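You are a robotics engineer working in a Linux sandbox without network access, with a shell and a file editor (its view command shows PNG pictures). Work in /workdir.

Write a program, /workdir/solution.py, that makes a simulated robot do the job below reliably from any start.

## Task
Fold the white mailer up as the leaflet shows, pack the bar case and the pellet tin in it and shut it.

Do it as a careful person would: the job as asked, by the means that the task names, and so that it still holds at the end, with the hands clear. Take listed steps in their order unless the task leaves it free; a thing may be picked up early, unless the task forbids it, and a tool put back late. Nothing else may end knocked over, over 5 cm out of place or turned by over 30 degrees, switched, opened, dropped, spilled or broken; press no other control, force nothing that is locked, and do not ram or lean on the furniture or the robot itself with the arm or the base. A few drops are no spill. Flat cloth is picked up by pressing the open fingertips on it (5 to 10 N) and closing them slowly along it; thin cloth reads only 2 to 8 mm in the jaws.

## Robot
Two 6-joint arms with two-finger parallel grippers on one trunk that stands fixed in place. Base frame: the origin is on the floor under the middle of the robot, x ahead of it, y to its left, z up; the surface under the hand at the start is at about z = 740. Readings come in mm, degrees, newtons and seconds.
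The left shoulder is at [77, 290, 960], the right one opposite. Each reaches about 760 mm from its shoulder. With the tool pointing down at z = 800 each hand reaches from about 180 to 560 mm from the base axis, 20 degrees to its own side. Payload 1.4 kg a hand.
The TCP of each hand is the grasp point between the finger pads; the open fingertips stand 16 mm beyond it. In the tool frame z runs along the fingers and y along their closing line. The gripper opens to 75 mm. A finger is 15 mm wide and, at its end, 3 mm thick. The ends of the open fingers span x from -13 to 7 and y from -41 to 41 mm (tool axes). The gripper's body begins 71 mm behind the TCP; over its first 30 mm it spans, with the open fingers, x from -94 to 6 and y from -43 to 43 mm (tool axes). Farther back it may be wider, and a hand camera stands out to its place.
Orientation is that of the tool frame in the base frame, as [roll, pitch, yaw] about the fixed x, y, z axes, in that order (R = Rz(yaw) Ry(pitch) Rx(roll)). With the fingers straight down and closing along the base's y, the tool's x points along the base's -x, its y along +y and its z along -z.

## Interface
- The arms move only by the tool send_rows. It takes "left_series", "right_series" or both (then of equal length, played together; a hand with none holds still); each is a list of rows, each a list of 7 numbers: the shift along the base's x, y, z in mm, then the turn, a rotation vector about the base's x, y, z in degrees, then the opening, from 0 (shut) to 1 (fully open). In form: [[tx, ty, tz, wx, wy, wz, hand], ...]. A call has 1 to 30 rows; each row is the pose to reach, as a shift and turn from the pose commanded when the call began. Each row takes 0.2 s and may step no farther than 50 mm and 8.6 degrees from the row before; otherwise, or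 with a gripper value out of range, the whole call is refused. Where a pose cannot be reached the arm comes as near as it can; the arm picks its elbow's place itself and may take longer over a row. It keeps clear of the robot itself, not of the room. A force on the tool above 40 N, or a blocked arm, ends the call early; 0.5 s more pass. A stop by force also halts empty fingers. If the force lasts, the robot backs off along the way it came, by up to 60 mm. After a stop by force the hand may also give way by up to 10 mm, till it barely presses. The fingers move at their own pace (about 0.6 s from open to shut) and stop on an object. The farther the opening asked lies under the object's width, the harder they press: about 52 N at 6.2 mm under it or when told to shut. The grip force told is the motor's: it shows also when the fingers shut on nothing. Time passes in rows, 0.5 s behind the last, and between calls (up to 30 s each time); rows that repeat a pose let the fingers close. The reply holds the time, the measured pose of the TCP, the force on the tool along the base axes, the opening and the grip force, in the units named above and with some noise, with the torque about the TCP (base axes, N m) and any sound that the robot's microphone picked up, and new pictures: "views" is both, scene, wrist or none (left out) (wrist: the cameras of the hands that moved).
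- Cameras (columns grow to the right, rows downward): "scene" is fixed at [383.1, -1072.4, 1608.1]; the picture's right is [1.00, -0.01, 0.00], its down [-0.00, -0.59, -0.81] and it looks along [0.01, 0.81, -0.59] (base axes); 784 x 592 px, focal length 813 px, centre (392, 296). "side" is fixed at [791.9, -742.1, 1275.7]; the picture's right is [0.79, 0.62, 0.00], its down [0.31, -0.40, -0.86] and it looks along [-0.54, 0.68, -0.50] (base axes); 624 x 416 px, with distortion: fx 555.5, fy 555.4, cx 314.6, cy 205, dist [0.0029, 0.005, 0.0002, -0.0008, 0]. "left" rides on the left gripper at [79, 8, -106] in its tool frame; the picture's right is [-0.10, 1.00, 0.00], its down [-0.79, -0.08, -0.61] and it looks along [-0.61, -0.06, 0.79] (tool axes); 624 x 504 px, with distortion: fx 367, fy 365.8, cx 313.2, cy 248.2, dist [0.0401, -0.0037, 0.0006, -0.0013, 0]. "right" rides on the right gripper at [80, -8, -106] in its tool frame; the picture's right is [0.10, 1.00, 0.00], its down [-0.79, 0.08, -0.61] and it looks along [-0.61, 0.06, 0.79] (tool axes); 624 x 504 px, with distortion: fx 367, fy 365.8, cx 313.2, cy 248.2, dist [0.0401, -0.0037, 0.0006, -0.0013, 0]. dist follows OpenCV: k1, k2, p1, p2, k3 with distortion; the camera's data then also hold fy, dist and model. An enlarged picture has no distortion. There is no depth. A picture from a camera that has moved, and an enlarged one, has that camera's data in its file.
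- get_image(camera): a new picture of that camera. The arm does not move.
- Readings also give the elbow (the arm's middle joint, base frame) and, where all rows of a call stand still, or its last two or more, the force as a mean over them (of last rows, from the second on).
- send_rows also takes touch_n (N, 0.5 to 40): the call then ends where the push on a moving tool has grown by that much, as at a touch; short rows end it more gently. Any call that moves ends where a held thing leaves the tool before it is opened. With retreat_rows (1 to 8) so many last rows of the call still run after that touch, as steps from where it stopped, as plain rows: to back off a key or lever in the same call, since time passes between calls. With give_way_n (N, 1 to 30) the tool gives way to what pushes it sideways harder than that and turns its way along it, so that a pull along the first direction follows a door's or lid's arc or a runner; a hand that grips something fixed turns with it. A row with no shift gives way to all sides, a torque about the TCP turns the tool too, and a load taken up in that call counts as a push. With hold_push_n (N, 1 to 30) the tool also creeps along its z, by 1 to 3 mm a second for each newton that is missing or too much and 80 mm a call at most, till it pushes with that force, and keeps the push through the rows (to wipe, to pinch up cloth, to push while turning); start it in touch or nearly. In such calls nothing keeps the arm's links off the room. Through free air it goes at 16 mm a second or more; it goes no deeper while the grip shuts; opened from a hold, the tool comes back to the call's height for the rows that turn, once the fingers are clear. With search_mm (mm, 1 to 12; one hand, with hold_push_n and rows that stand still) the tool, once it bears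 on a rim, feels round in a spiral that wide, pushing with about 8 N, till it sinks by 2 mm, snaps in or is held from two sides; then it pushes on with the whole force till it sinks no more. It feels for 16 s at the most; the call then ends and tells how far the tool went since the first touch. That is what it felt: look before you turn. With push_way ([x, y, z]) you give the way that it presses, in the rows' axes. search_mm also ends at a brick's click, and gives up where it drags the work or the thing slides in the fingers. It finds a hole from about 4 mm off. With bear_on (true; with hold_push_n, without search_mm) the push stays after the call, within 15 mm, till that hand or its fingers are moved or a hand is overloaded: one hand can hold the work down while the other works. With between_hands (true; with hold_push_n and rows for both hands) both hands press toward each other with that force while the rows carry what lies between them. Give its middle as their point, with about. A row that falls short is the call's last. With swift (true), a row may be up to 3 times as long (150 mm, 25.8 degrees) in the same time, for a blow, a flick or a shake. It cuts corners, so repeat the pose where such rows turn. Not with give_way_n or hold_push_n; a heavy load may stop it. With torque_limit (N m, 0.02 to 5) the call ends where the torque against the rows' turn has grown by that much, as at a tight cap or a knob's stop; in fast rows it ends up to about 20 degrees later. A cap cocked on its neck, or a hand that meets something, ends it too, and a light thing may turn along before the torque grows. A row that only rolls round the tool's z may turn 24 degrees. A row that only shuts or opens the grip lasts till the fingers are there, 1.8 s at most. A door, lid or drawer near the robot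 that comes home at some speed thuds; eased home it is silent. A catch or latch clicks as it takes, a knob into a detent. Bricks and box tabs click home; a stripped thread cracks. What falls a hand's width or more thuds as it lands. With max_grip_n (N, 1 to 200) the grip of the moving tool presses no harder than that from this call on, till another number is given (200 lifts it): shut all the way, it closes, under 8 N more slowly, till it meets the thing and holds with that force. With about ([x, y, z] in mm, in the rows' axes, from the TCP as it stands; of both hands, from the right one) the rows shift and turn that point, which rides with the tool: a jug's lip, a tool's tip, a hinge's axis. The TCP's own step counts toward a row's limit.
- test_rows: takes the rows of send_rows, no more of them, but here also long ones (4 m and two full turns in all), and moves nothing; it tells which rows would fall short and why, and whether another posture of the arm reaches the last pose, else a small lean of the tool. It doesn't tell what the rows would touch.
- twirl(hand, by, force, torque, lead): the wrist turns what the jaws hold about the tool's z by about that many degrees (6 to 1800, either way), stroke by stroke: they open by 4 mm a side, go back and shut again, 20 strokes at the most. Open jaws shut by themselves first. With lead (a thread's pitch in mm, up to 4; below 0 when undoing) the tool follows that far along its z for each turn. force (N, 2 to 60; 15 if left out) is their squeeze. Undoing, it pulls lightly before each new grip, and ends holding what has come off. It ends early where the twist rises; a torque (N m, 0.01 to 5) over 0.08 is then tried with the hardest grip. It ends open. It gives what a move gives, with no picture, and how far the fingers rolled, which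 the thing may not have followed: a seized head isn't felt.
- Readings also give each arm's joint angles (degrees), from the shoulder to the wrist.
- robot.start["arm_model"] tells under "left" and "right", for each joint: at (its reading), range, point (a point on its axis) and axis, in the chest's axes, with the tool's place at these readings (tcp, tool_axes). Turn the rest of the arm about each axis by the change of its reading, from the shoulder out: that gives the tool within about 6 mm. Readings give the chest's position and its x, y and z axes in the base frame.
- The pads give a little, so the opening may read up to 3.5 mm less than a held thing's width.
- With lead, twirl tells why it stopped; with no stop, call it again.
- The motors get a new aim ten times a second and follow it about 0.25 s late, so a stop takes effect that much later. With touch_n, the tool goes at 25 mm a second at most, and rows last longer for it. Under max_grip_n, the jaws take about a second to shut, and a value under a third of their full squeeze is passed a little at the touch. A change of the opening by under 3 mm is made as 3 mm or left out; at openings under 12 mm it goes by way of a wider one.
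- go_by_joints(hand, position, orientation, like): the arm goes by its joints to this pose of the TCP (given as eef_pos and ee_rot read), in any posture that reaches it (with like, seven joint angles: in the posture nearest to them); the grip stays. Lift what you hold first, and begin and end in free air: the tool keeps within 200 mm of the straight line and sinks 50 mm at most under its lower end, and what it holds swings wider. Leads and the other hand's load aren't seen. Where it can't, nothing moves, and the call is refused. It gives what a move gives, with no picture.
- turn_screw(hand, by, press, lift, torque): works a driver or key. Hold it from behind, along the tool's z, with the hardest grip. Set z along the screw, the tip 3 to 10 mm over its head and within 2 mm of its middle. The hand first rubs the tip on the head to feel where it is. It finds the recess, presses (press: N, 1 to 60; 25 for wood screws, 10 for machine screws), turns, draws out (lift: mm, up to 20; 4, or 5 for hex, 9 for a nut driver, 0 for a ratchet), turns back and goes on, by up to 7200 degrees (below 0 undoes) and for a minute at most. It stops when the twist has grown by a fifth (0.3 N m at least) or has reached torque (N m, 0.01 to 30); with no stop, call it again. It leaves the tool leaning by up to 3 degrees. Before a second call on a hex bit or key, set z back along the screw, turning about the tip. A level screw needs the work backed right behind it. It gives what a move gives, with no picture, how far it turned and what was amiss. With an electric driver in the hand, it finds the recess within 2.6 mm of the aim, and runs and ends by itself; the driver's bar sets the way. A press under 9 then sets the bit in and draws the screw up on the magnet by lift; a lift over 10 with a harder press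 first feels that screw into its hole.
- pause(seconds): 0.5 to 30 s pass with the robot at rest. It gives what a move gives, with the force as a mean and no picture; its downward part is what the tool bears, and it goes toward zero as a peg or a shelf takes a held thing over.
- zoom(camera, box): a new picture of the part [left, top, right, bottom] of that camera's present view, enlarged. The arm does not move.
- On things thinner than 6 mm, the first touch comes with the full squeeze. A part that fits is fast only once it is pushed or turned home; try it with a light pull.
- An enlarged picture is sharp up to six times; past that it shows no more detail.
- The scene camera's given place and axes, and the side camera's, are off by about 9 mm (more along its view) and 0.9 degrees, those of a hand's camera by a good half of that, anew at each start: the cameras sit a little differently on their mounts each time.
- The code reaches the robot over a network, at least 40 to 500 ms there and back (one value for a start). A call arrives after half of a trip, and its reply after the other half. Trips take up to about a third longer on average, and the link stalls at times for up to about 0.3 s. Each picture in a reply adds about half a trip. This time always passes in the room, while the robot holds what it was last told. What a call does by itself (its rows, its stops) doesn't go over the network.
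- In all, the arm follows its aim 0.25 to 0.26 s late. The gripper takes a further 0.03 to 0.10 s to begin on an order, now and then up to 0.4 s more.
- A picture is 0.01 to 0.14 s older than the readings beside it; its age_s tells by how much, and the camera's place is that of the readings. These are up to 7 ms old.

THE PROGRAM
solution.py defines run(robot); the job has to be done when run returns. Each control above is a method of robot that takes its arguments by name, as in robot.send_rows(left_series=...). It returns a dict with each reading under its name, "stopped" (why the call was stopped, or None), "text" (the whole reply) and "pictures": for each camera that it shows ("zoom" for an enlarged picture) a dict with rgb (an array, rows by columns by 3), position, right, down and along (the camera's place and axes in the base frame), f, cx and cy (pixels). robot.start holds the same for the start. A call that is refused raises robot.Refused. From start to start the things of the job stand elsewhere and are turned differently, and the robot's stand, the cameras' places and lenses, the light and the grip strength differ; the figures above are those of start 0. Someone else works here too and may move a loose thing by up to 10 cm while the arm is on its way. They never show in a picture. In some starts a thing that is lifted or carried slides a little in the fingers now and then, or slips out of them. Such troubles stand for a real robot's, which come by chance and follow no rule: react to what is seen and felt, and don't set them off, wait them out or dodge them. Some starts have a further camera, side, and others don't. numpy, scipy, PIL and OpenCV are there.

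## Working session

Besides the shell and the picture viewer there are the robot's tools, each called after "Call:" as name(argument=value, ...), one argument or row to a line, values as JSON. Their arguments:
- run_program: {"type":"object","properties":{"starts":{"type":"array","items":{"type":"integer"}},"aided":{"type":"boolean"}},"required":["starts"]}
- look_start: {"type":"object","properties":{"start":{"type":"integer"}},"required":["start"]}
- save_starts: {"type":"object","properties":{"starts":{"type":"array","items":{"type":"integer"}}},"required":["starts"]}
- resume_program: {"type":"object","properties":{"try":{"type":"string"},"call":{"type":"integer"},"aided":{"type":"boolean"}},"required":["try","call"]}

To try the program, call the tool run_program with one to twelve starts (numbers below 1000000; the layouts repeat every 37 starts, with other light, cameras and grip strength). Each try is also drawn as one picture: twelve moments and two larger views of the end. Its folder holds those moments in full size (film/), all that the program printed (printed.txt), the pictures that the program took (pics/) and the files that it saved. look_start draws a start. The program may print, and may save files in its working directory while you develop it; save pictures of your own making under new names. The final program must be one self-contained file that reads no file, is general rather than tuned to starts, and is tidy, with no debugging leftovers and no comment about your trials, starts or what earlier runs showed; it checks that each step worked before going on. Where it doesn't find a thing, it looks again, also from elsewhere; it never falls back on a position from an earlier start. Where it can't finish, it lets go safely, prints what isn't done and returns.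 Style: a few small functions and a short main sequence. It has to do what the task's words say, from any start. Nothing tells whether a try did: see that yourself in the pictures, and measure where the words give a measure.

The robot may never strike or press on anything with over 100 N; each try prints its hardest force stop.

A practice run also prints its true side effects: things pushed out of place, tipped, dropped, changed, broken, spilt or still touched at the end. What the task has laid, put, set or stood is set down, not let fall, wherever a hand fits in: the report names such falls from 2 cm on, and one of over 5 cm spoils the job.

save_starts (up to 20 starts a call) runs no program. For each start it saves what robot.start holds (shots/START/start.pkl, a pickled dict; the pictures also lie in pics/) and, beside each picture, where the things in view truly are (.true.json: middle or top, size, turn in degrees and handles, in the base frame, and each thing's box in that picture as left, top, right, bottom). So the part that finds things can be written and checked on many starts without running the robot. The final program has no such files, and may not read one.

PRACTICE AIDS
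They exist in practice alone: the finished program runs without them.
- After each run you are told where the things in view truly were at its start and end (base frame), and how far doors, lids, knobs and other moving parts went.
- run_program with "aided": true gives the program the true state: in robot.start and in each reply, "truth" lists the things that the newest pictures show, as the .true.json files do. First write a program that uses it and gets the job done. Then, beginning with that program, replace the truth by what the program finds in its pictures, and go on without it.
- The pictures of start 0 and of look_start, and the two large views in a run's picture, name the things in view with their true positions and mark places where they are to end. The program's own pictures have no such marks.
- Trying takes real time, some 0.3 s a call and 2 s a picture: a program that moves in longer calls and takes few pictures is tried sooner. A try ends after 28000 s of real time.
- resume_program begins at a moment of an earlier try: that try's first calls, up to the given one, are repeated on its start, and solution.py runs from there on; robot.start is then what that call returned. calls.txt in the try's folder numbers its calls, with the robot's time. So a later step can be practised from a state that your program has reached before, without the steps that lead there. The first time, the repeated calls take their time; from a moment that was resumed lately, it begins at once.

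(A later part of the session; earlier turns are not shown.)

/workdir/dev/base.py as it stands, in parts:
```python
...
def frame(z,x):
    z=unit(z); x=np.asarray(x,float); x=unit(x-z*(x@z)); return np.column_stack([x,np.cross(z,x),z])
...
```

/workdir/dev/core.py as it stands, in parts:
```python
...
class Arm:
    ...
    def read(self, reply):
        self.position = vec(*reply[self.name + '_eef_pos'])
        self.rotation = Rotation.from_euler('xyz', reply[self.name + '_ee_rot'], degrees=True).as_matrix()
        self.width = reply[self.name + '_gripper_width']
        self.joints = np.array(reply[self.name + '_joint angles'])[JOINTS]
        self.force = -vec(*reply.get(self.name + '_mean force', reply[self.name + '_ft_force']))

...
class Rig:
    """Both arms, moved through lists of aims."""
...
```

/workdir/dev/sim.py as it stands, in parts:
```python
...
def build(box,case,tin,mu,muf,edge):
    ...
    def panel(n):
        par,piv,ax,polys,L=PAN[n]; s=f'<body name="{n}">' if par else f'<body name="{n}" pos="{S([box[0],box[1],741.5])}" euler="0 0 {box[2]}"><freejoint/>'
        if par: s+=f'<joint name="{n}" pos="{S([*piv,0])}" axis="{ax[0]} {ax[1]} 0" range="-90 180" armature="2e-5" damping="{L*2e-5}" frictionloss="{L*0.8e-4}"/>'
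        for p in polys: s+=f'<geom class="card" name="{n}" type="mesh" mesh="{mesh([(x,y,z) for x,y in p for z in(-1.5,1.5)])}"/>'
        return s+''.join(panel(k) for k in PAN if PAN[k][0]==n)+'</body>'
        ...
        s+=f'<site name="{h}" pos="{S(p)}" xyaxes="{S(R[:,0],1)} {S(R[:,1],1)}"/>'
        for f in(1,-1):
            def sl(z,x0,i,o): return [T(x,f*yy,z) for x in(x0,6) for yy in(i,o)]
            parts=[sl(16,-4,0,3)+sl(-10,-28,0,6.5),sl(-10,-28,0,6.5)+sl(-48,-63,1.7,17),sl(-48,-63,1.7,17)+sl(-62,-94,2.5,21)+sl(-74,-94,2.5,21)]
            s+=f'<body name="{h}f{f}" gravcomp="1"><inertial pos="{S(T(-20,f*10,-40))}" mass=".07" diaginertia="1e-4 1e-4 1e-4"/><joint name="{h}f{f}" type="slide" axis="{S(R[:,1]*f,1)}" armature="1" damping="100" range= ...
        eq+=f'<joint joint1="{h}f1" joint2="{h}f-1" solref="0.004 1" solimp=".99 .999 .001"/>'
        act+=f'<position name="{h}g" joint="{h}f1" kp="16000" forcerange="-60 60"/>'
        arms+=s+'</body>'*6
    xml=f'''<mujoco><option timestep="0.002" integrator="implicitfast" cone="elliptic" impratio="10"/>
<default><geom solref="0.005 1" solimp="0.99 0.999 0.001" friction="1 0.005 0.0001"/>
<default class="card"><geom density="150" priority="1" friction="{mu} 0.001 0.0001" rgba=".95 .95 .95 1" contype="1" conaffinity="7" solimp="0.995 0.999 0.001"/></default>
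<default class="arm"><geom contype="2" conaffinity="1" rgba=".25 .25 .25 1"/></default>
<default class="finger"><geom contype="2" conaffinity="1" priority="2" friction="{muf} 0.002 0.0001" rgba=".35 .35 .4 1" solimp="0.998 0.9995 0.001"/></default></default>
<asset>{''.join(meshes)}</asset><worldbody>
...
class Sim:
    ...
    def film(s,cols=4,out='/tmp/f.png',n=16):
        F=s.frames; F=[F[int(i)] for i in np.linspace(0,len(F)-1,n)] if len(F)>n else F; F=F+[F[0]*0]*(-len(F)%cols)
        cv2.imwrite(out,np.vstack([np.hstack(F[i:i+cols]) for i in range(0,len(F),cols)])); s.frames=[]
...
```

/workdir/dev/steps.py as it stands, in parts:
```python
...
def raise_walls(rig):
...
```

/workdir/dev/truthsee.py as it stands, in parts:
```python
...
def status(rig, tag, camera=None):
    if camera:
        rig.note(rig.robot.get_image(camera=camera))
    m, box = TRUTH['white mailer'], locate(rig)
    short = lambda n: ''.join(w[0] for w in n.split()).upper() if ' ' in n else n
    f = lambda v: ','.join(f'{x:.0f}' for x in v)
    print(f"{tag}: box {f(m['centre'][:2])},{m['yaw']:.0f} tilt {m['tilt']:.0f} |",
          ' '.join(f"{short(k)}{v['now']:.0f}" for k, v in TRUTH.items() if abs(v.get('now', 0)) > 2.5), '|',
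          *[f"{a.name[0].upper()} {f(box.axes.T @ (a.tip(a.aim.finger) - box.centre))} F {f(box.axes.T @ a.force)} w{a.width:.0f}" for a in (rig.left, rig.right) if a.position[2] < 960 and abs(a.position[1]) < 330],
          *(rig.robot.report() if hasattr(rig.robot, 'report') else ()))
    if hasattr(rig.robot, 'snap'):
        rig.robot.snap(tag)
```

Call:
run_program(
  starts=[24,13,31],
  aided=true,
)

```text
start 24: the program crashed; ended at 4 s after 3 calls; force stops 0; side effects: sample mailer right side is still touched; sample mailer left side is still touched; picture: runs/013_start24/film.png
truly, at the start (base frame, mm): white mailer middle [345.0, -67.0, 741.0], turned -90.0 degrees; bar case middle [478.0, 192.0, 748.0], turned -89.0 degrees; white mailer inside top [349.0, -66.0, 743.0], turned -90.0 degrees; pellet tin middle [399.0, -358.0, 748.0], turned -109.0 degrees; white mailer left front ear middle [261.0, 51.0, 741.0], turned to -0.0 degrees (shut 90.0, open 0.0); white mailer right inner wall middle [347.0, -263.0, 741.0], turned to 0.0 degrees (shut 90.0, open 0.0); white mailer right wall top middle [346.0, -229.0, 741.0], turned to 0.0 degrees (shut 90.0, open 0.0); white mailer right outer wall middle [346.0, -196.0, 741.0], turned to -0.0 degrees (shut 90.0, open 0.0); white mailer left outer wall middle [344.0, 62.0, 741.0], turned to -0.0 degrees (shut 90.0, open 0.0); white mailer left wall top middle [344.0, 96.0, 741.0], turned to 0.0 degrees (shut 90.0, open 0.0); white mailer right back ear middle [429.0, -185.0, 741.0], turned to 0.0 degrees (shut 90.0, open 0.0); white mailer left inner wall middle [343.0, 130.0, 741.0], turned to 0.0 degrees (shut 90.0, open 0.0); white mailer front wall middle [261.0, -67.0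, 741.0], turned to 0.0 degrees (shut 90.0, open 0.0); white mailer right front ear middle [263.0, -186.0, 741.0], turned to -0.0 degrees (shut 90.0, open 0.0); white mailer right lid wing middle [514.0, -175.0, 741.0], turned to 0.0 degrees (shut 90.0, open 0.0); white mailer left back ear middle [427.0, 53.0, 741.0], turned to 0.0 degrees (shut 90.0, open 0.0)
truly, at the end (base frame, mm): white mailer middle [345.0, -67.0, 741.0], turned -90.0 degrees; bar case middle [478.0, 192.0, 748.0], turned -89.0 degrees; white mailer inside top [349.0, -66.0, 743.0], turned -90.0 degrees; pellet tin middle [399.0, -358.0, 748.0], turned -109.0 degrees; white mailer right outer wall middle [346.0, -196.0, 741.0], turned to -0.0 degrees (shut 90.0, open 0.0); white mailer left outer wall middle [344.0, 62.0, 741.0], turned to -0.0 degrees (shut 90.0, open 0.0); white mailer left wall top middle [344.0, 96.0, 741.0], turned to 0.0 degrees (shut 90.0, open 0.0); white mailer right wall top middle [346.0, -229.0, 741.0], turned to 0.0 degrees (shut 90.0, open 0.0); white mailer left inner wall middle [343.0, 130.0, 742.0], turned to -0.0 degrees (shut 90.0, open 0.0); white mailer right inner wall middle [347.0, -263.0, 741.0], turned to 0.0 degrees (shut 90.0, open 0.0); white mailer left back ear middle [427.0, 53.0, 741.0], turned to 0.0 degrees (shut 90.0, open 0.0); white mailer right front ear middle [263.0, -186.0, 741.0], turned to -0.0 degrees (shut 90.0, open 0.0); white mailer right back ear middle [429.0, -185.0, 741.0], turned to -0.0 degrees (shut 90.0, open 0.0); white mailer left front ear middle [261.0, 51.0, 741.0], turned to -0.0 degrees (shut 90.0, open 0.0); white mailer front wall middle [261.0, -67.0, 741.0], turned to -0.0 degrees (shut 90.0, open 0.0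); white mailer back wall middle [430.0, -66.0, 741.0], turned to -0.0 degrees (shut 90.0, open 0.0)
truly, parts that move: white mailer left front ear turns from 90 (shut) to 0 (open) degrees: -0 at the start, -0 to -0 on the way, -0 at the end; white mailer right inner wall turns from 90 (shut) to 0 (open) degrees: 0 at the start, 0 to 0 on the way, 0 at the end; white mailer right wall top turns from 90 (shut) to 0 (open) degrees: 0 at the start, 0 to 0 on the way, 0 at the end; white mailer right outer wall turns from 90 (shut) to 0 (open) degrees: -0 at the start, -0 to -0 on the way, -0 at the end; white mailer left outer wall turns from 90 (shut) to 0 (open) degrees: -0 at the start, -0 to -0 on the way, -0 at the end; white mailer left wall top turns from 90 (shut) to 0 (open) degrees: 0 at the start, 0 to 0 on the way, 0 at the end; white mailer right back ear turns from 90 (shut) to 0 (open) degrees: 0 at the start, 0 to 0 on the way, -0 at the end; white mailer left inner wall turns from 90 (shut) to 0 (open) degrees: 0 at the start, 0 to 0 on the way, -0 at the end
Traceback (most recent call last):
  File "solution.py", line 410, in run
    try: _run(lr)
         ~~~~^^^^
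  File "solution.py", line 376, in run
    slide(rig, locate(rig), Box(330, -40, 0))
    ~~~~~^^^^^^^^^^^^^^^^^^^^^^^^^^^^^^^^^^^^
  File "solution.py", line 293, in slide
    status(rig, 'pressed')
    ~~~~~~^^^^^^^^^^^^^^^^
  File "solution.py", line 253, in status
    *(rig.robot.report() if hasattr(rig.robot, 'report') else ()))
      ~~~~~~~~~~~~~~~~^^
  File "solution.py", line 404, in call
    r=f(**k); s.log.append((n,k,s._strip(r),time.time()))
Refused: no such method

start 13: the program crashed; ended at 6 s after 5 calls; force stops 0; side effects: sample mailer is still touched; picture: runs/013_start13/film.png
truly, at the start (base frame, mm): white mailer middle [324.0, 10.0, 741.0], turned -97.0 degrees; bar case middle [430.0, 322.0, 748.0], turned -153.0 degrees; white mailer inside top [328.0, 10.0, 743.0], turned -97.0 degrees; pellet tin middle [478.0, -222.0, 748.0], turned -60.0 degrees; white mailer right front ear middle [226.0, -97.0, 741.0], turned to -0.0 degrees (shut 90.0, open 0.0); white mailer right outer wall middle [308.0, -118.0, 741.0], turned to -0.0 degrees (shut 90.0, open 0.0); white mailer right wall top middle [304.0, -151.0, 741.0], turned to 0.0 degrees (shut 90.0, open 0.0); white mailer front wall middle [240.0, 21.0, 741.0], turned to 0.0 degrees (shut 90.0, open 0.0); white mailer right inner wall middle [299.0, -184.0, 741.0], turned to 0.0 degrees (shut 90.0, open 0.0); white mailer right back ear middle [391.0, -118.0, 741.0], turned to 0.0 degrees (shut 90.0, open 0.0); white mailer back wall middle [408.0, 0.0, 741.0], turned to -0.0 degrees (shut 90.0, open 0.0); white mailer left front ear middle [256.0, 138.0, 741.0], turned to -0.0 degrees (shut 90.0, open 0.0); white mailer right lid wing middle [477.0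, -119.0, 741.0], turned to 0.0 degrees (shut 90.0, open 0.0); white mailer left outer wall middle [339.0, 138.0, 741.0], turned to -0.0 degrees (shut 90.0, open 0.0); white mailer lid middle [490.0, -10.0, 741.0], turned to -0.0 degrees (shut 90.0, open 0.0); white mailer left back ear middle [421.0, 118.0, 741.0], turned to 0.0 degrees (shut 90.0, open 0.0)
truly, at the end (base frame, mm): white mailer middle [324.0, 10.0, 741.0], turned -97.0 degrees; bar case middle [430.0, 322.0, 748.0], turned -153.0 degrees; white mailer inside top [328.0, 10.0, 743.0], turned -97.0 degrees; pellet tin middle [478.0, -222.0, 748.0], turned -60.0 degrees; white mailer back wall middle [408.0, 0.0, 741.0], turned to -0.0 degrees (shut 90.0, open 0.0); white mailer front wall middle [240.0, 21.0, 742.0], turned to 0.0 degrees (shut 90.0, open 0.0); white mailer left outer wall middle [339.0, 138.0, 741.0], turned to 0.0 degrees (shut 90.0, open 0.0); white mailer right outer wall middle [308.0, -118.0, 741.0], turned to 0.0 degrees (shut 90.0, open 0.0); white mailer left back ear middle [421.0, 118.0, 741.0], turned to 0.0 degrees (shut 90.0, open 0.0); white mailer right back ear middle [391.0, -118.0, 741.0], turned to 0.0 degrees (shut 90.0, open 0.0); white mailer left front ear middle [256.0, 138.0, 742.0], turned to -0.0 degrees (shut 90.0, open 0.0); white mailer right front ear middle [226.0, -97.0, 742.0], turned to 0.0 degrees (shut 90.0, open 0.0); white mailer left wall top middle [344.0, 172.0, 741.0], turned to -0.0 degrees (shut 90.0, open 0.0); white mailer lid middle [490.0, -10.0, 741.0], turned to -0.0 degrees (shut 90.0, open 0.0); white mailer right wall top middle [304.0, -151.0, 741.0], turned to -0.0 degrees (shut 90.0, open 0.0); white mailer left inner wall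 middle [348.0, 205.0, 741.0], turned to -0.0 degrees (shut 90.0, open 0.0)
truly, parts that move: white mailer right front ear turns from 90 (shut) to 0 (open) degrees: -0 at the start, -0 to -0 on the way, 0 at the end; white mailer right outer wall turns from 90 (shut) to 0 (open) degrees: -0 at the start, -0 to -0 on the way, 0 at the end; white mailer right wall top turns from 90 (shut) to 0 (open) degrees: 0 at the start, 0 to 0 on the way, -0 at the end; white mailer front wall turns from 90 (shut) to 0 (open) degrees: 0 at the start, 0 to 0 on the way, 0 at the end; white mailer right inner wall turns from 90 (shut) to 0 (open) degrees: 0 at the start, 0 to 0 on the way, 0 at the end; white mailer right back ear turns from 90 (shut) to 0 (open) degrees: 0 at the start, 0 to 0 on the way, 0 at the end; white mailer back wall turns from 90 (shut) to 0 (open) degrees: -0 at the start, -0 to -0 on the way, -0 at the end; white mailer left front ear turns from 90 (shut) to 0 (open) degrees: -0 at the start, -0 to -0 on the way, -0 at the end
Traceback (most recent call last):
  File "solution.py", line 410, in run
    try: _run(lr)
         ~~~~^^^^
  File "solution.py", line 385, in run
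    status(rig, f'pressed {force}')
    ~~~~~~^^^^^^^^^^^^^^^^^^^^^^^^^
  File "solution.py", line 253, in status
    *(rig.robot.report() if hasattr(rig.robot, 'report') else ()))
      ~~~~~~~~~~~~~~~~^^
  File "solution.py", line 404, in call
    r=f(**k); s.log.append((n,k,s._strip(r),time.time()))
Refused: no such method

start 31: the program crashed; ended at 10 s after 6 calls; force stops 0; side effects: sample mailer is still touched; picture: runs/013_start31/film.png
truly, at the start (base frame, mm): white mailer middle [340.0, -176.0, 741.0], turned -5.0 degrees; bar case middle [277.0, 290.0, 748.0], turned 70.0 degrees; white mailer inside top [340.0, -172.0, 743.0], turned -5.0 degrees; pellet tin middle [487.0, -362.0, 748.0], turned -113.0 degrees; white mailer front wall middle [333.0, -260.0, 741.0], turned to 0.0 degrees (shut 90.0, open 0.0); white mailer left front ear middle [215.0, -249.0, 741.0], turned to -0.0 degrees (shut 90.0, open 0.0); white mailer left outer wall middle [211.0, -165.0, 741.0], turned to -0.0 degrees (shut 90.0, open 0.0); white mailer left wall top middle [178.0, -162.0, 741.0], turned to -0.0 degrees (shut 90.0, open 0.0); white mailer left inner wall middle [144.0, -160.0, 741.0], turned to -0.0 degrees (shut 90.0, open 0.0); white mailer right front ear middle [451.0, -269.0, 741.0], turned to -0.0 degrees (shut 90.0, open 0.0); white mailer left back ear middle [229.0, -83.0, 741.0], turned to 0.0 degrees (shut 90.0, open 0.0); white mailer back wall middle [347.0, -92.0, 741.0], turned to -0.0 degrees (shut 90.0, open 0.0); white mailer right outer wall middle [468.0, -187.0, 741.0], turned to -0.0 degrees (shut 90.0, open 0.0); white mailer right wall top middle [502.0, -190.0, 741.0], turned to 0.0 degrees (shut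 90.0, open 0.0); white mailer right back ear middle [465.0, -103.0, 741.0], turned to 0.0 degrees (shut 90.0, open 0.0); white mailer right inner wall middle [535.0, -193.0, 741.0], turned to 0.0 degrees (shut 90.0, open 0.0)
truly, at the end (base frame, mm): white mailer middle [340.0, -176.0, 741.0], turned -5.0 degrees; bar case middle [277.0, 290.0, 748.0], turned 70.0 degrees; white mailer inside top [340.0, -172.0, 743.0], turned -5.0 degrees; pellet tin middle [487.0, -362.0, 748.0], turned -113.0 degrees; white mailer tuck flap middle [361.0, 70.0, 741.0], turned to -0.0 degrees (shut 90.0, open 0.0); white mailer back wall middle [347.0, -92.0, 741.0], turned to 0.0 degrees (shut 90.0, open 0.0); white mailer lid middle [354.0, -9.0, 741.0], turned to -0.0 degrees (shut 90.0, open 0.0); white mailer front wall middle [333.0, -260.0, 741.0], turned to 0.0 degrees (shut 90.0, open 0.0); white mailer left outer wall middle [211.0, -165.0, 741.0], turned to 0.0 degrees (shut 90.0, open 0.0); white mailer right outer wall middle [468.0, -187.0, 741.0], turned to 0.0 degrees (shut 90.0, open 0.0); white mailer left back ear middle [229.0, -83.0, 741.0], turned to 0.0 degrees (shut 90.0, open 0.0); white mailer left lid wing middle [245.0, 0.0, 741.0], turned to 0.0 degrees (shut 90.0, open 0.0); white mailer right lid wing middle [463.0, -18.0, 741.0], turned to 0.0 degrees (shut 90.0, open 0.0); white mailer right back ear middle [465.0, -103.0, 741.0], turned to 0.0 degrees (shut 90.0, open 0.0); white mailer left front ear middle [215.0, -249.0, 741.0], turned to -0.0 degrees (shut 90.0, open 0.0); white mailer right front ear middle [451.0, -269.0, 741.0], turned to 0.0 degrees (shut 90.0, open 0.0)
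truly, parts that move: white mailer front wall turns from 90 (shut) to 0 (open) degrees: 0 at the start, 0 to 0 on the way, 0 at the end; white mailer left front ear turns from 90 (shut) to 0 (open) degrees: -0 at the start, -0 to -0 on the way, -0 at the end; white mailer left outer wall turns from 90 (shut) to 0 (open) degrees: -0 at the start, -0 to -0 on the way, 0 at the end; white mailer left wall top turns from 90 (shut) to 0 (open) degrees: -0 at the start, -0 to -0 on the way, -0 at the end; white mailer left inner wall turns from 90 (shut) to 0 (open) degrees: -0 at the start, -0 to -0 on the way, -0 at the end; white mailer right front ear turns from 90 (shut) to 0 (open) degrees: -0 at the start, -0 to -0 on the way, 0 at the end; white mailer left back ear turns from 90 (shut) to 0 (open) degrees: 0 at the start, 0 to 0 on the way, 0 at the end; white mailer back wall turns from 90 (shut) to 0 (open) degrees: -0 at the start, -0 to -0 on the way, 0 at the end
Traceback (most recent call last):
  File "solution.py", line 410, in run
    try: _run(lr)
         ~~~~^^^^
  File "solution.py", line 373, in run
    return raise_walls(rig)
  File "solution.py", line 341, in raise_walls
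    carry_edge(rig, left, back, 221, from_back(17), 6, 1.2, 55)
    ~~~~~~~~~~^^^^^^^^^^^^^^^^^^^^^^^^^^^^^^^^^^^^^^^^^^^^^^^^^
  File "solution.py", line 320, in carry_edge
    status(rig, 'down')
    ~~~~~~^^^^^^^^^^^^^
  File "solution.py", line 253, in status
    *(rig.robot.report() if hasattr(rig.robot, 'report') else ()))
      ~~~~~~~~~~~~~~~~^^
  File "solution.py", line 404, in call
    r=f(**k); s.log.append((n,k,s._strip(r),time.time()))
Refused: no such method
```

```bash
cd /workdir/dev; sed -i "s/if hasattr(rig.robot, 'report') else/if 'Sim' in globals() else/; s/if hasattr(rig.robot, 'snap'):/if 'Sim' in globals():/" truthsee.py
cat > t1.py <<'EOF'
import sys,time
from sim import *
exec(''.join(open(f).read() for f in('core.py','truthsee.py','steps.py')))
s=Sim(box=(330,-40,0)); s.views=[((650,0,200),(0,40,70))]; rig=Rig(s); t=time.time()
try:
    raise_walls(rig)
finally: s.film(); print(time.time()-t)
for c in s.d.contact:
    if 'table' in (s.m.geom(c.geom1).name,s.m.geom(c.geom2).name): print(s.m.geom(c.geom2).name,c.friction[0],end='; ')
EOF
python3 t1.py
```

```text
down: box 330,-40,0 tilt 0 |  | L 0,283,1 F -1,-0,-3 w75 R 1,23,4 F -1,2,-14 w0
pushed: box 330,-40,0 tilt 0 |  | L 0,276,1 F -0,-8,-2 w75 R 1,23,4 F -1,3,-14 w0
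carried: box 331,-42,0 tilt 0 |  | L 0,231,94 F 0,-1,2 w75 R 1,24,4 F -1,3,-15 w0
carried: box 331,-42,0 tilt 0 |  | L 1,165,178 F 3,-2,1 w75 R 1,23,4 F -1,3,-15 w0
lid up: box 331,-42,0 tilt 0 |  | R 1,23,4 F -1,3,-15 w0
tipped: box 331,-42,0 tilt 0 |  | L -2,178,3 F -1,0,-3 w0 R 33,-150,40 F -1,1,-0 w0
under: box 331,-42,0 tilt 0 |  | L -2,178,3 F -1,0,-3 w0 R 29,-93,5 F -4,1,1 w0
dropped: box 331,-42,0 tilt 0 |  | L -1,177,111 F 1,-0,1 w0 R 29,-93,5 F -4,1,1 w0
held: box 331,-42,0 tilt 0 |  | L 19,24,4 F -1,0,-16 w0 R 29,-93,5 F -3,1,1 w0
front: box 332,-41,0 tilt 0 |  | L 18,24,4 F -1,-0,-16 w0 R 27,-70,49 F -3,1,1 w0
front: box 332,-41,0 tilt 0 |  | L 19,25,4 F -0,-1,-16 w0 R 20,-30,50 F 3,2,-1 w0
front: box 332,-41,0 tilt 0 |  | L 20,26,4 F -0,-1,-16 w0 R 17,-19,12 F 3,2,-1 w0
front free: box 332,-41,0 tilt 0 |  | L 20,26,4 F -0,-1,-16 w0 R 27,-80,37 F -1,-1,-1 w0
8.702749967575073
base 0.45; base 0.45; base 0.45; base 0.45; right front ear 0.45; right front ear 0.45; right front ear 0.45; right front ear 0.45; left front ear 0.45; left front ear 0.45; left front ear 0.45; left front ear 0.45; back wall 0.45; back wall 0.45; back wall 0.45; back wall 0.45; tuck flap 0.45; tuck flap 0.45; tuck flap 0.45; tuck flap 0.45; right back ear 0.45; right back ear 0.45; left back ear 0.45; left back ear 0.45; left back ear 0.45; left back ear 0.45; right outer wall 0.45; right outer wall 0.45; left outer wall 0.45; left outer wall 0.45; bar case 1.0; bar case 1.0; bar case 1.0; bar case 1.0; table 1.0; table 1.0; table 1.0; table 1.0; table 1.0; 
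```

View /tmp/f.png

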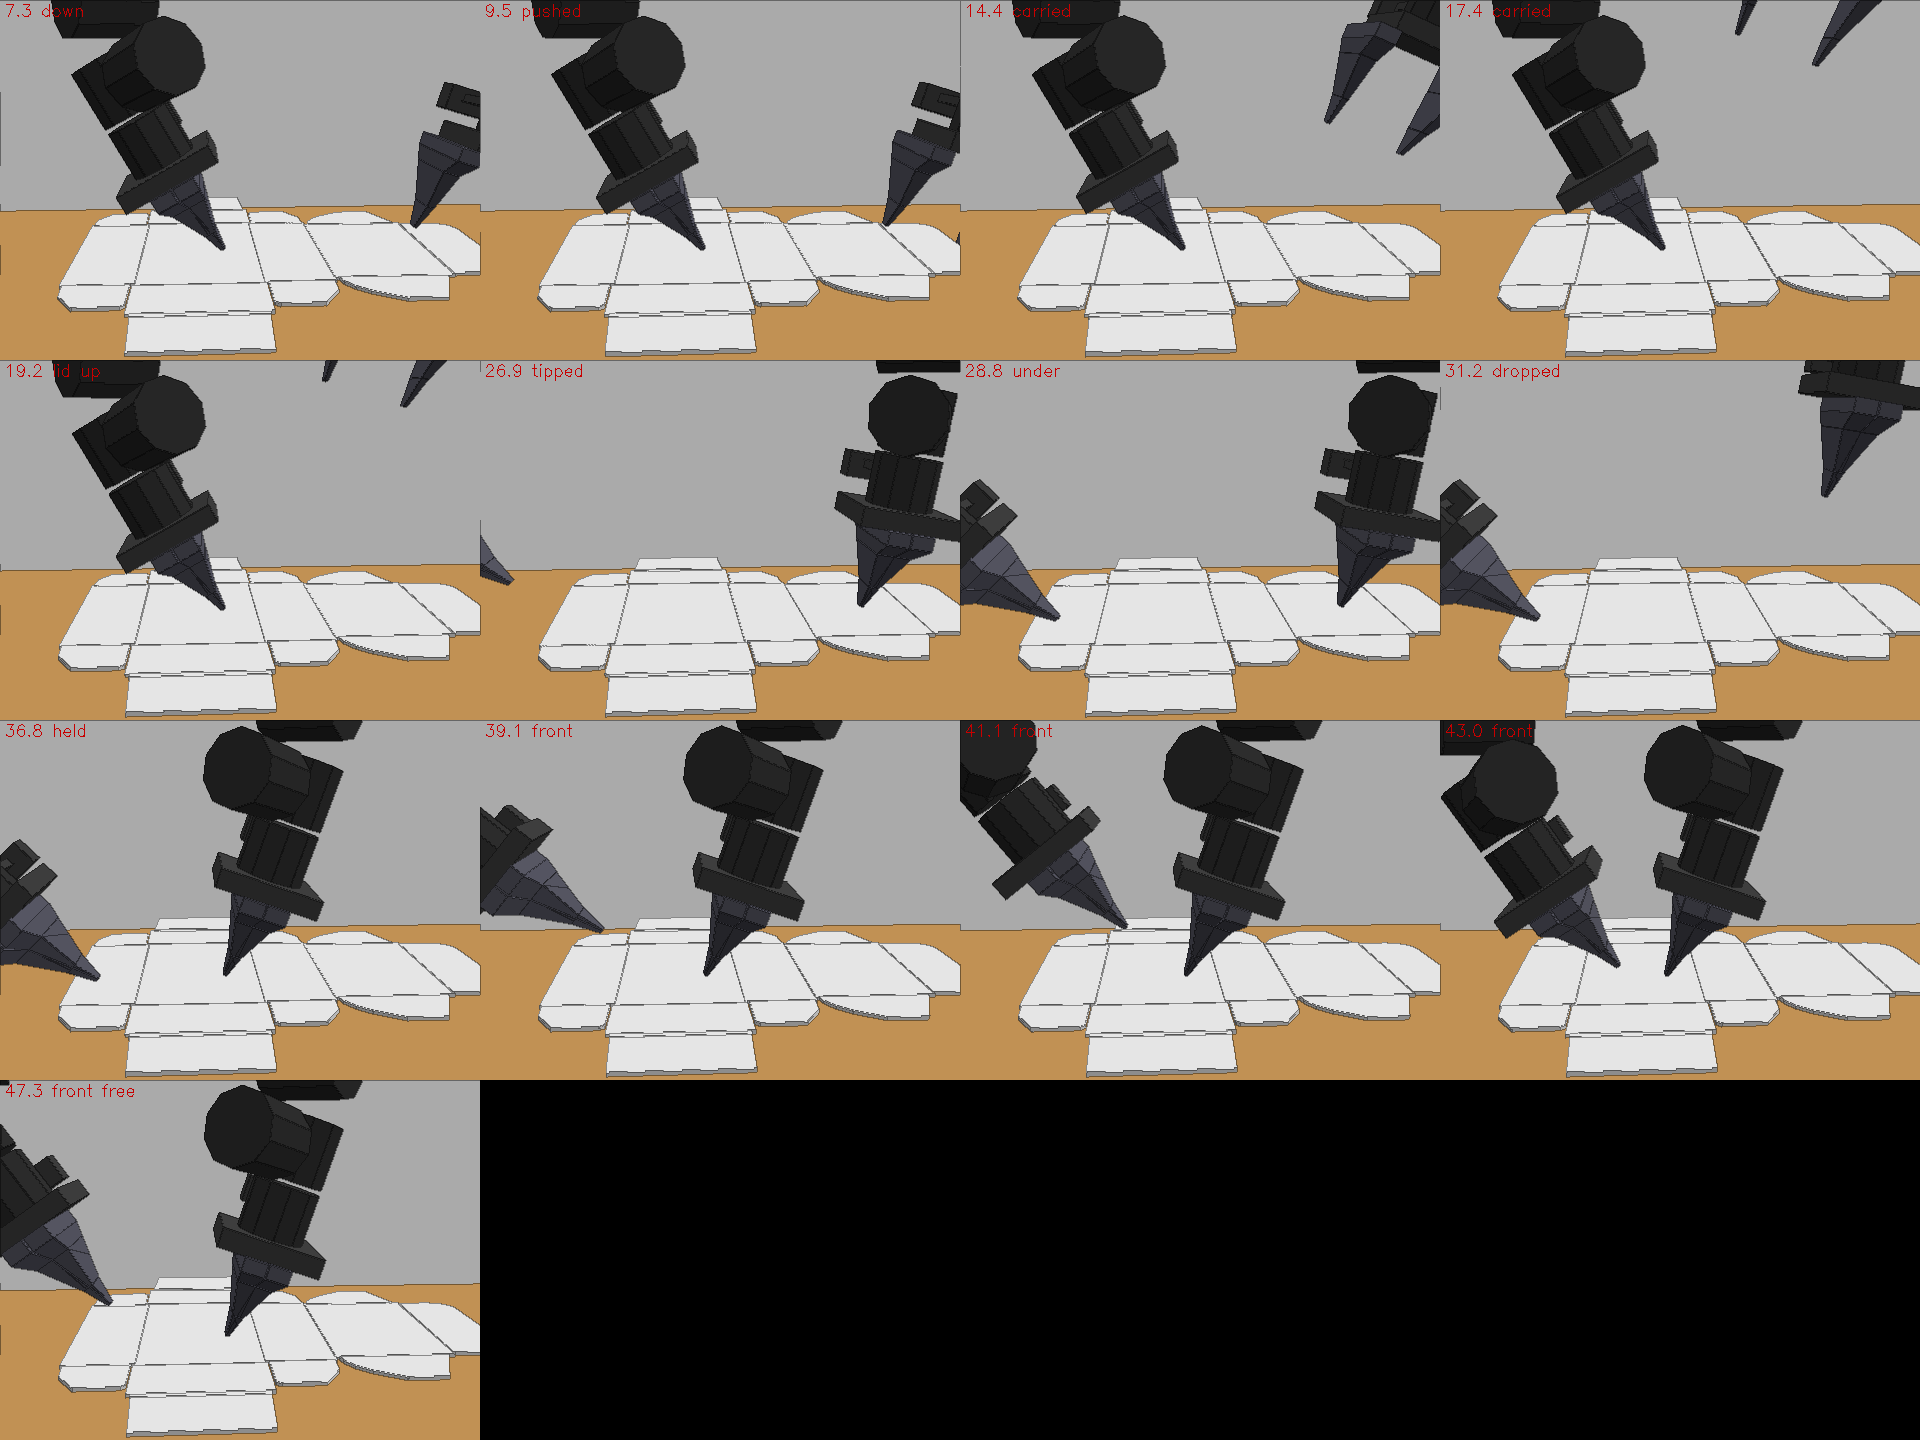

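```bash
cd /workdir/dev; cat > t2.py <<'EOF'
import sys,time
from sim import *
exec(''.join(open(f).read() for f in('core.py','truthsee.py','steps.py')))
np.set_printoptions(precision=2,suppress=True,linewidth=200)
s=Sim(box=(330,-40,0)); rig=Rig(s)
ck=s.check
def check():
    if 9<s.d.time<11.3:
        o=[]
        for i,c in enumerate(s.d.contact):
            n=s.m.geom(c.geom1).name+'/'+s.m.geom(c.geom2).name
            if 'left finger' in n:
                f=np.zeros(6); mujoco.mj_contactForce(s.m,s.d,i,f); o.append((n[-22:],c.pos[1:]*1000-(-40,740),c.frame[:3].copy(),f[:3],c.friction[0]))
        print(round(s.d.time,1),*[' '.join(map(str,x)) for x in o],sep='\n  ')
    if s.d.time>11.3: sys.exit()
s.check=check
raise_walls(rig)
EOF
python3 t2.py | head -50
```

```text
down: box 330,-40,0 tilt 0 |  | L 0,283,1 F -1,-0,-3 w75 R 1,23,4 F -1,2,-14 w0
9.0
  ck flap/left finger1 0 [274.78   1.32] [-0.  1. -0.] [2.96 1.43 0.25] 0.8
  ck flap/left finger1 0 [274.78   1.32] [-0.  1. -0.] [3.03 1.94 0.25] 0.8
9.2
  ck flap/left finger1 0 [274.57   1.36] [-0.  1. -0.] [3.01 1.21 0.09] 0.8
  ck flap/left finger1 0 [274.57   1.36] [-0.  1. -0.] [3.01 1.27 0.09] 0.8
9.4
  ck flap/left finger1 0 [274.57   1.35] [-0.  1. -0.] [3.02 1.09 0.04] 0.8
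  ck flap/left finger1 0 [274.57   1.35] [-0.  1. -0.] [3.01 1.19 0.04] 0.8
pushed: box 330,-40,0 tilt 0 |  | L 0,276,1 F -0,-8,-2 w75 R 1,23,4 F -1,3,-14 w0
9.6
  ck flap/left finger1 0 [274.57   1.35] [-0.  1. -0.] [3.   0.89 0.02] 0.8
  ck flap/left finger1 0 [274.57   1.35] [-0.  1. -0.] [2.99 0.98 0.02] 0.8
9.8
  ck flap/left finger1 0 [274.47   1.43] [-0.  1. -0.] [2.98 0.62 0.04] 0.8
  ck flap/left finger1 0 [274.46   1.43] [-0.  1. -0.] [2.96 0.72 0.04] 0.8
10.0
  ck flap/left finger1 0 [274.26   2.48] [-0.    1.    0.01] [ 2.9  -1.31  0.09] 0.8
  ck flap/left finger1 0 [274.26   2.48] [-0.    1.    0.01] [2.89 1.18 0.08] 0.8
10.2
  ck flap/left finger1 0 [274.19   6.6 ] [-0.    1.    0.04] [ 2.89 -0.61  0.1 ] 0.8
  ck flap/left finger1 0 [274.19   6.58] [-0.    1.    0.04] [2.85 0.37 0.1 ] 0.8
10.4
  ck flap/left finger1 0 [274.02  11.12] [-0.    1.    0.06] [ 2.94 -0.08  0.07] 0.8
  ck flap/left finger1 0 [274.02  11.1 ] [-0.    1.    0.06] [ 2.88 -0.27  0.07] 0.8
10.6
  ck flap/left finger1 0 [273.52  15.92] [-0.    1.    0.09] [ 5.81 -0.42  0.21] 0.8
10.8
  ck flap/left finger1 0 [273.1   20.69] [-0.    0.99  0.12] [ 2.98 -0.22  0.06] 0.8
  ck flap/left finger1 0 [273.1   20.68] [-0.    0.99  0.12] [ 2.91 -0.32  0.06] 0.8
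11.0
  ck flap/left finger1 0 [272.56  25.61] [-0.    0.99  0.15] [ 2.88 -0.26  0.05] 0.8
  ck flap/left finger1 0 [272.56  25.59] [-0.    0.99  0.15] [ 2.84 -0.38  0.05] 0.8
11.2
  ck flap/left finger1 0 [271.92  30.3 ] [-0.    0.98  0.18] [ 2.92 -0.37  0.05] 0.8
  ck flap/left finger1 0 [271.92  30.28] [-0.    0.98  0.18] [ 2.87 -0.37  0.05] 0.8
```

```bash
cd /workdir/dev; sed -i 's/9<s.d.time<11.3/11.3<s.d.time<13.6/; s/s.d.time>11.3: sys/s.d.time>13.6: sys/; s/print(round(s.d.time,1),/print(round(s.d.time,1),{k:round(v) for k,v in s.angles().items() if abs(v)>1},/' t2.py; python3 t2.py | head -40
```

```text
down: box 330,-40,0 tilt 0 |  | L 0,283,1 F -1,-0,-3 w75 R 1,23,4 F -1,2,-14 w0
pushed: box 330,-40,0 tilt 0 |  | L 0,276,1 F -0,-8,-2 w75 R 1,23,4 F -1,3,-14 w0
11.4
  {'back wall': 4, 'lid': 5, 'tuck flap': 3}
  ck flap/left finger1 0 [270.95  34.71] [-0.    0.98  0.21] [ 2.98 -0.3   0.03] 0.8
  ck flap/left finger1 0 [270.95  34.7 ] [-0.    0.98  0.21] [ 2.96 -0.52  0.03] 0.8
11.6
  {'back wall': 5, 'lid': 6, 'tuck flap': 3}
  ck flap/left finger1 0 [270.12  39.23] [-0.    0.97  0.24] [ 2.98 -0.42  0.04] 0.8
  ck flap/left finger1 0 [270.12  39.22] [-0.    0.97  0.24] [ 2.98 -0.5   0.04] 0.8
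11.8
  {'back wall': 5, 'lid': 6, 'tuck flap': 3}
  ck flap/left finger1 0 [269.21  43.62] [-0.    0.97  0.26] [ 2.98 -0.49  0.03] 0.8
  ck flap/left finger1 0 [269.21  43.61] [-0.    0.97  0.26] [ 2.98 -0.53  0.03] 0.8
12.0
  {'back wall': 6, 'lid': 7, 'tuck flap': 3}
12.2
  {}
12.4
  {}
12.6
  {}
12.8
  {}
13.0
  {}
13.2
  {}
13.4
  {}
```

```bash
cd /workdir/dev; sed -i 's/impratio="10"/impratio="10" noslip_iterations="4"/' sim.py; sed -i '/^for c in s.d.contact/,$d' t1.py; python3 t1.py
```

```text
down: box 330,-40,0 tilt 0 |  | L 0,283,1 F -1,-0,-3 w75 R 1,22,4 F -1,3,-15 w0
pushed: box 330,-40,0 tilt 0 |  | L 0,276,1 F -0,-8,-2 w75 R 1,22,4 F -1,3,-15 w0
carried: box 331,-42,0 tilt 0 |  | L -0,231,94 F 0,-1,2 w75 R 6,18,4 F -0,6,-16 w0
carried: box 331,-42,0 tilt 0 |  | L 1,165,178 F 3,-2,1 w75 R 7,18,4 F -0,6,-17 w0
lid up: box 331,-42,0 tilt 0 |  | R 7,17,4 F -0,6,-17 w0
tipped: box 330,-40,0 tilt 0 |  | L -0,176,3 F -1,0,-3 w0 R 34,-152,40 F -1,1,-0 w0
under: box 330,-40,0 tilt 0 |  | L 1,176,3 F -1,0,-3 w0 R 30,-95,5 F -4,1,1 w0
dropped: box 330,-40,0 tilt 0 |  | L 0,176,111 F 1,-0,1 w0 R 30,-95,5 F -4,1,1 w0
held: box 330,-40,0 tilt 0 |  | L 22,25,4 F 0,-1,-16 w0 R 30,-95,5 F -4,1,1 w0
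front: box 330,-40,0 tilt 0 |  | L 24,28,4 F -0,-2,-17 w0 R 29,-71,49 F -3,1,1 w0
front: box 330,-40,0 tilt 0 |  | L 26,30,4 F -0,-3,-17 w0 R 22,-31,50 F 3,2,-1 w0
front: box 330,-40,0 tilt 0 |  | L 26,31,4 F -0,-3,-18 w0 R 19,-20,12 F 3,2,-1 w0
front free: box 330,-40,0 tilt 0 |  | L 27,32,4 F -0,-3,-18 w0 R 29,-81,37 F -1,-1,-1 w0
13.011475324630737
```

View /tmp/f.png

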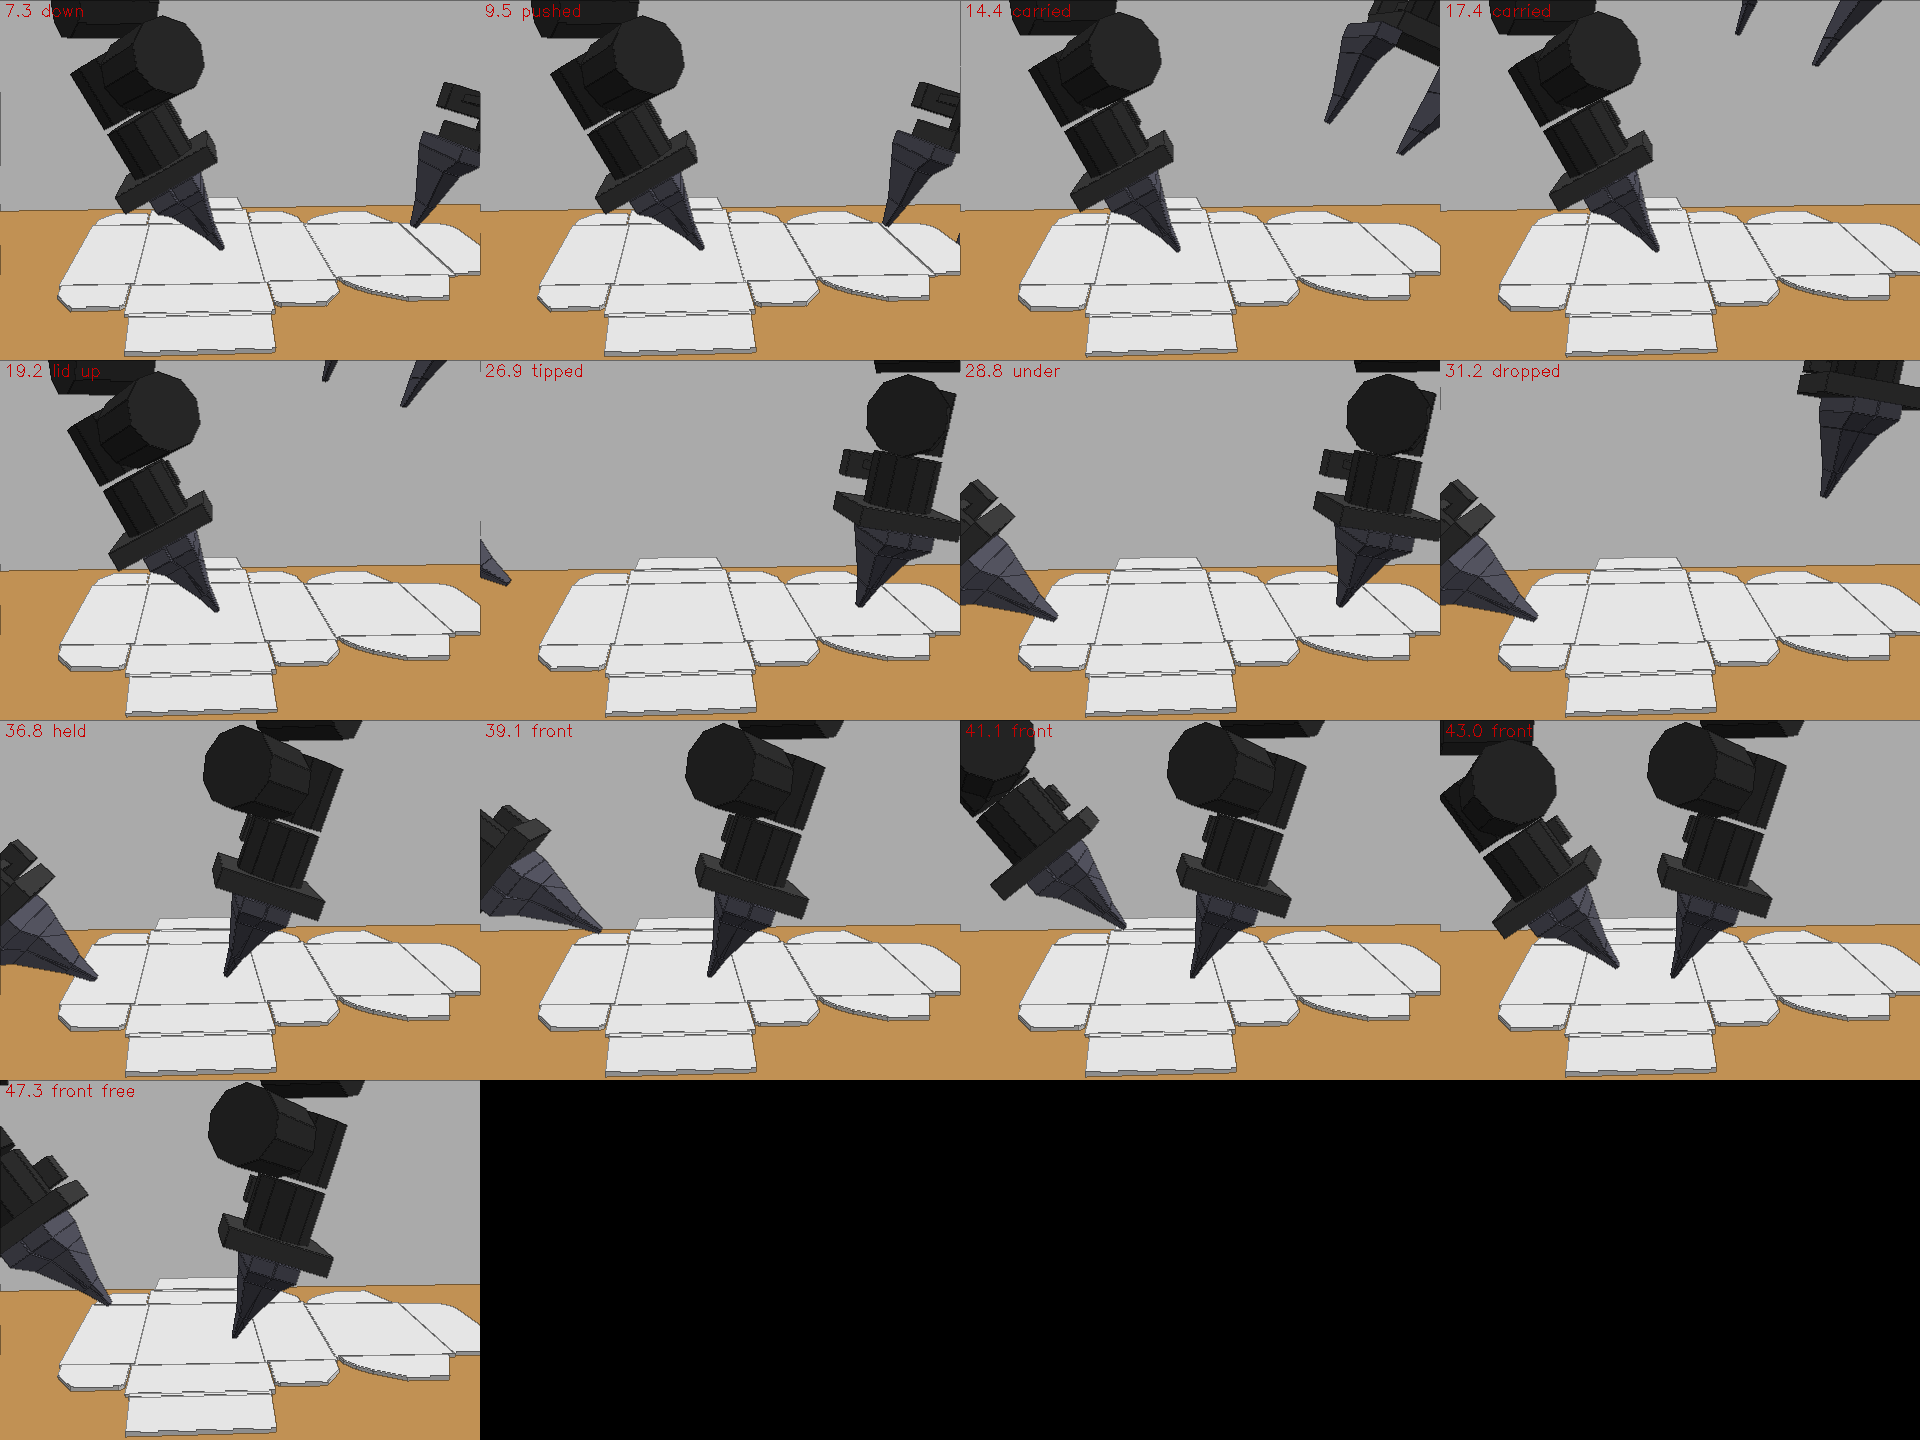

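```bash
cd /workdir/dev; sed -i 's/impratio="10" noslip_iterations="4"/impratio="50"/; s/density="150"/density="3000"/; s/<body name="{n}">/<body name="{n}" gravcomp=".95">/; s/<body name="{n}" pos=/<body name="{n}" gravcomp=".95" pos=/; s/solimp="0.995 0.999 0.001"/solimp="0.97 0.99 0.001"/; s/solimp="0.998 0.9995 0.001"/solimp="0.99 0.998 0.001"/; s/solref="0.005 1" solimp="0.99 0.999 0.001" friction/solref="0.006 1" solimp="0.97 0.99 0.001" friction/; s/armature="2e-5" damping="{L\*2e-5}"/armature="5e-5" damping="{L*6e-5}"/' sim.py; python3 t1.py
```

```text
down: box 330,-40,0 tilt 0 |  | L 0,283,1 F -1,-0,-3 w75 R 1,23,4 F -1,2,-14 w0
pushed: box 330,-40,0 tilt 0 |  | L 0,276,1 F -0,-8,-2 w75 R 1,23,4 F -1,2,-14 w0
carried: box 330,-40,0 tilt 0 | BW10 lid17 TF6 | L 0,254,91 F 0,-7,1 w75 R 1,23,4 F -1,2,-14 w0
carried: box 330,-40,0 tilt 0 | lid11 | L 2,163,178 F 3,-2,1 w75 R 1,23,4 F -1,2,-14 w0
lid up: box 330,-40,0 tilt 0 | lid11 | R 1,23,4 F -1,2,-14 w0
tipped: box 330,-39,0 tilt 9 | lid9 | L 1,174,3 F -1,0,-3 w0 R 34,-153,40 F -1,1,-0 w0
under: box 330,-39,0 tilt 7 | lid8 | L 1,174,3 F -1,0,-3 w0 R 30,-98,4 F -4,3,1 w0
dropped: box 330,-39,0 tilt 7 | lid11 | L 0,174,111 F 1,-0,1 w0 R 31,-98,4 F -3,2,1 w0
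held: box 330,-39,0 tilt 3 | FW12 BW3 lid11 | L 22,19,5 F -0,-0,-16 w0 R 31,-100,1 F -2,2,1 w0
front: box 330,-39,0 tilt 4 | FW44 BW4 lid11 | L 22,19,6 F -0,-0,-16 w0 R 31,-83,35 F -4,3,5 w0
front: box 330,-37,0 tilt 0 | FW94 lid11 | L 21,18,4 F -1,0,-16 w0 R 31,-55,41 F 2,8,-2 w0
front: box 330,-37,0 tilt 0 | FW137 lid11 | L 21,18,4 F -1,0,-16 w0 R 30,-28,29 F 3,9,-12 w0
front free: box 330,-37,0 tilt 0 | FW73 lid11 | L 21,18,4 F -1,0,-16 w0 R 29,-84,37 F -1,-1,-1 w0
9.575034856796265
```

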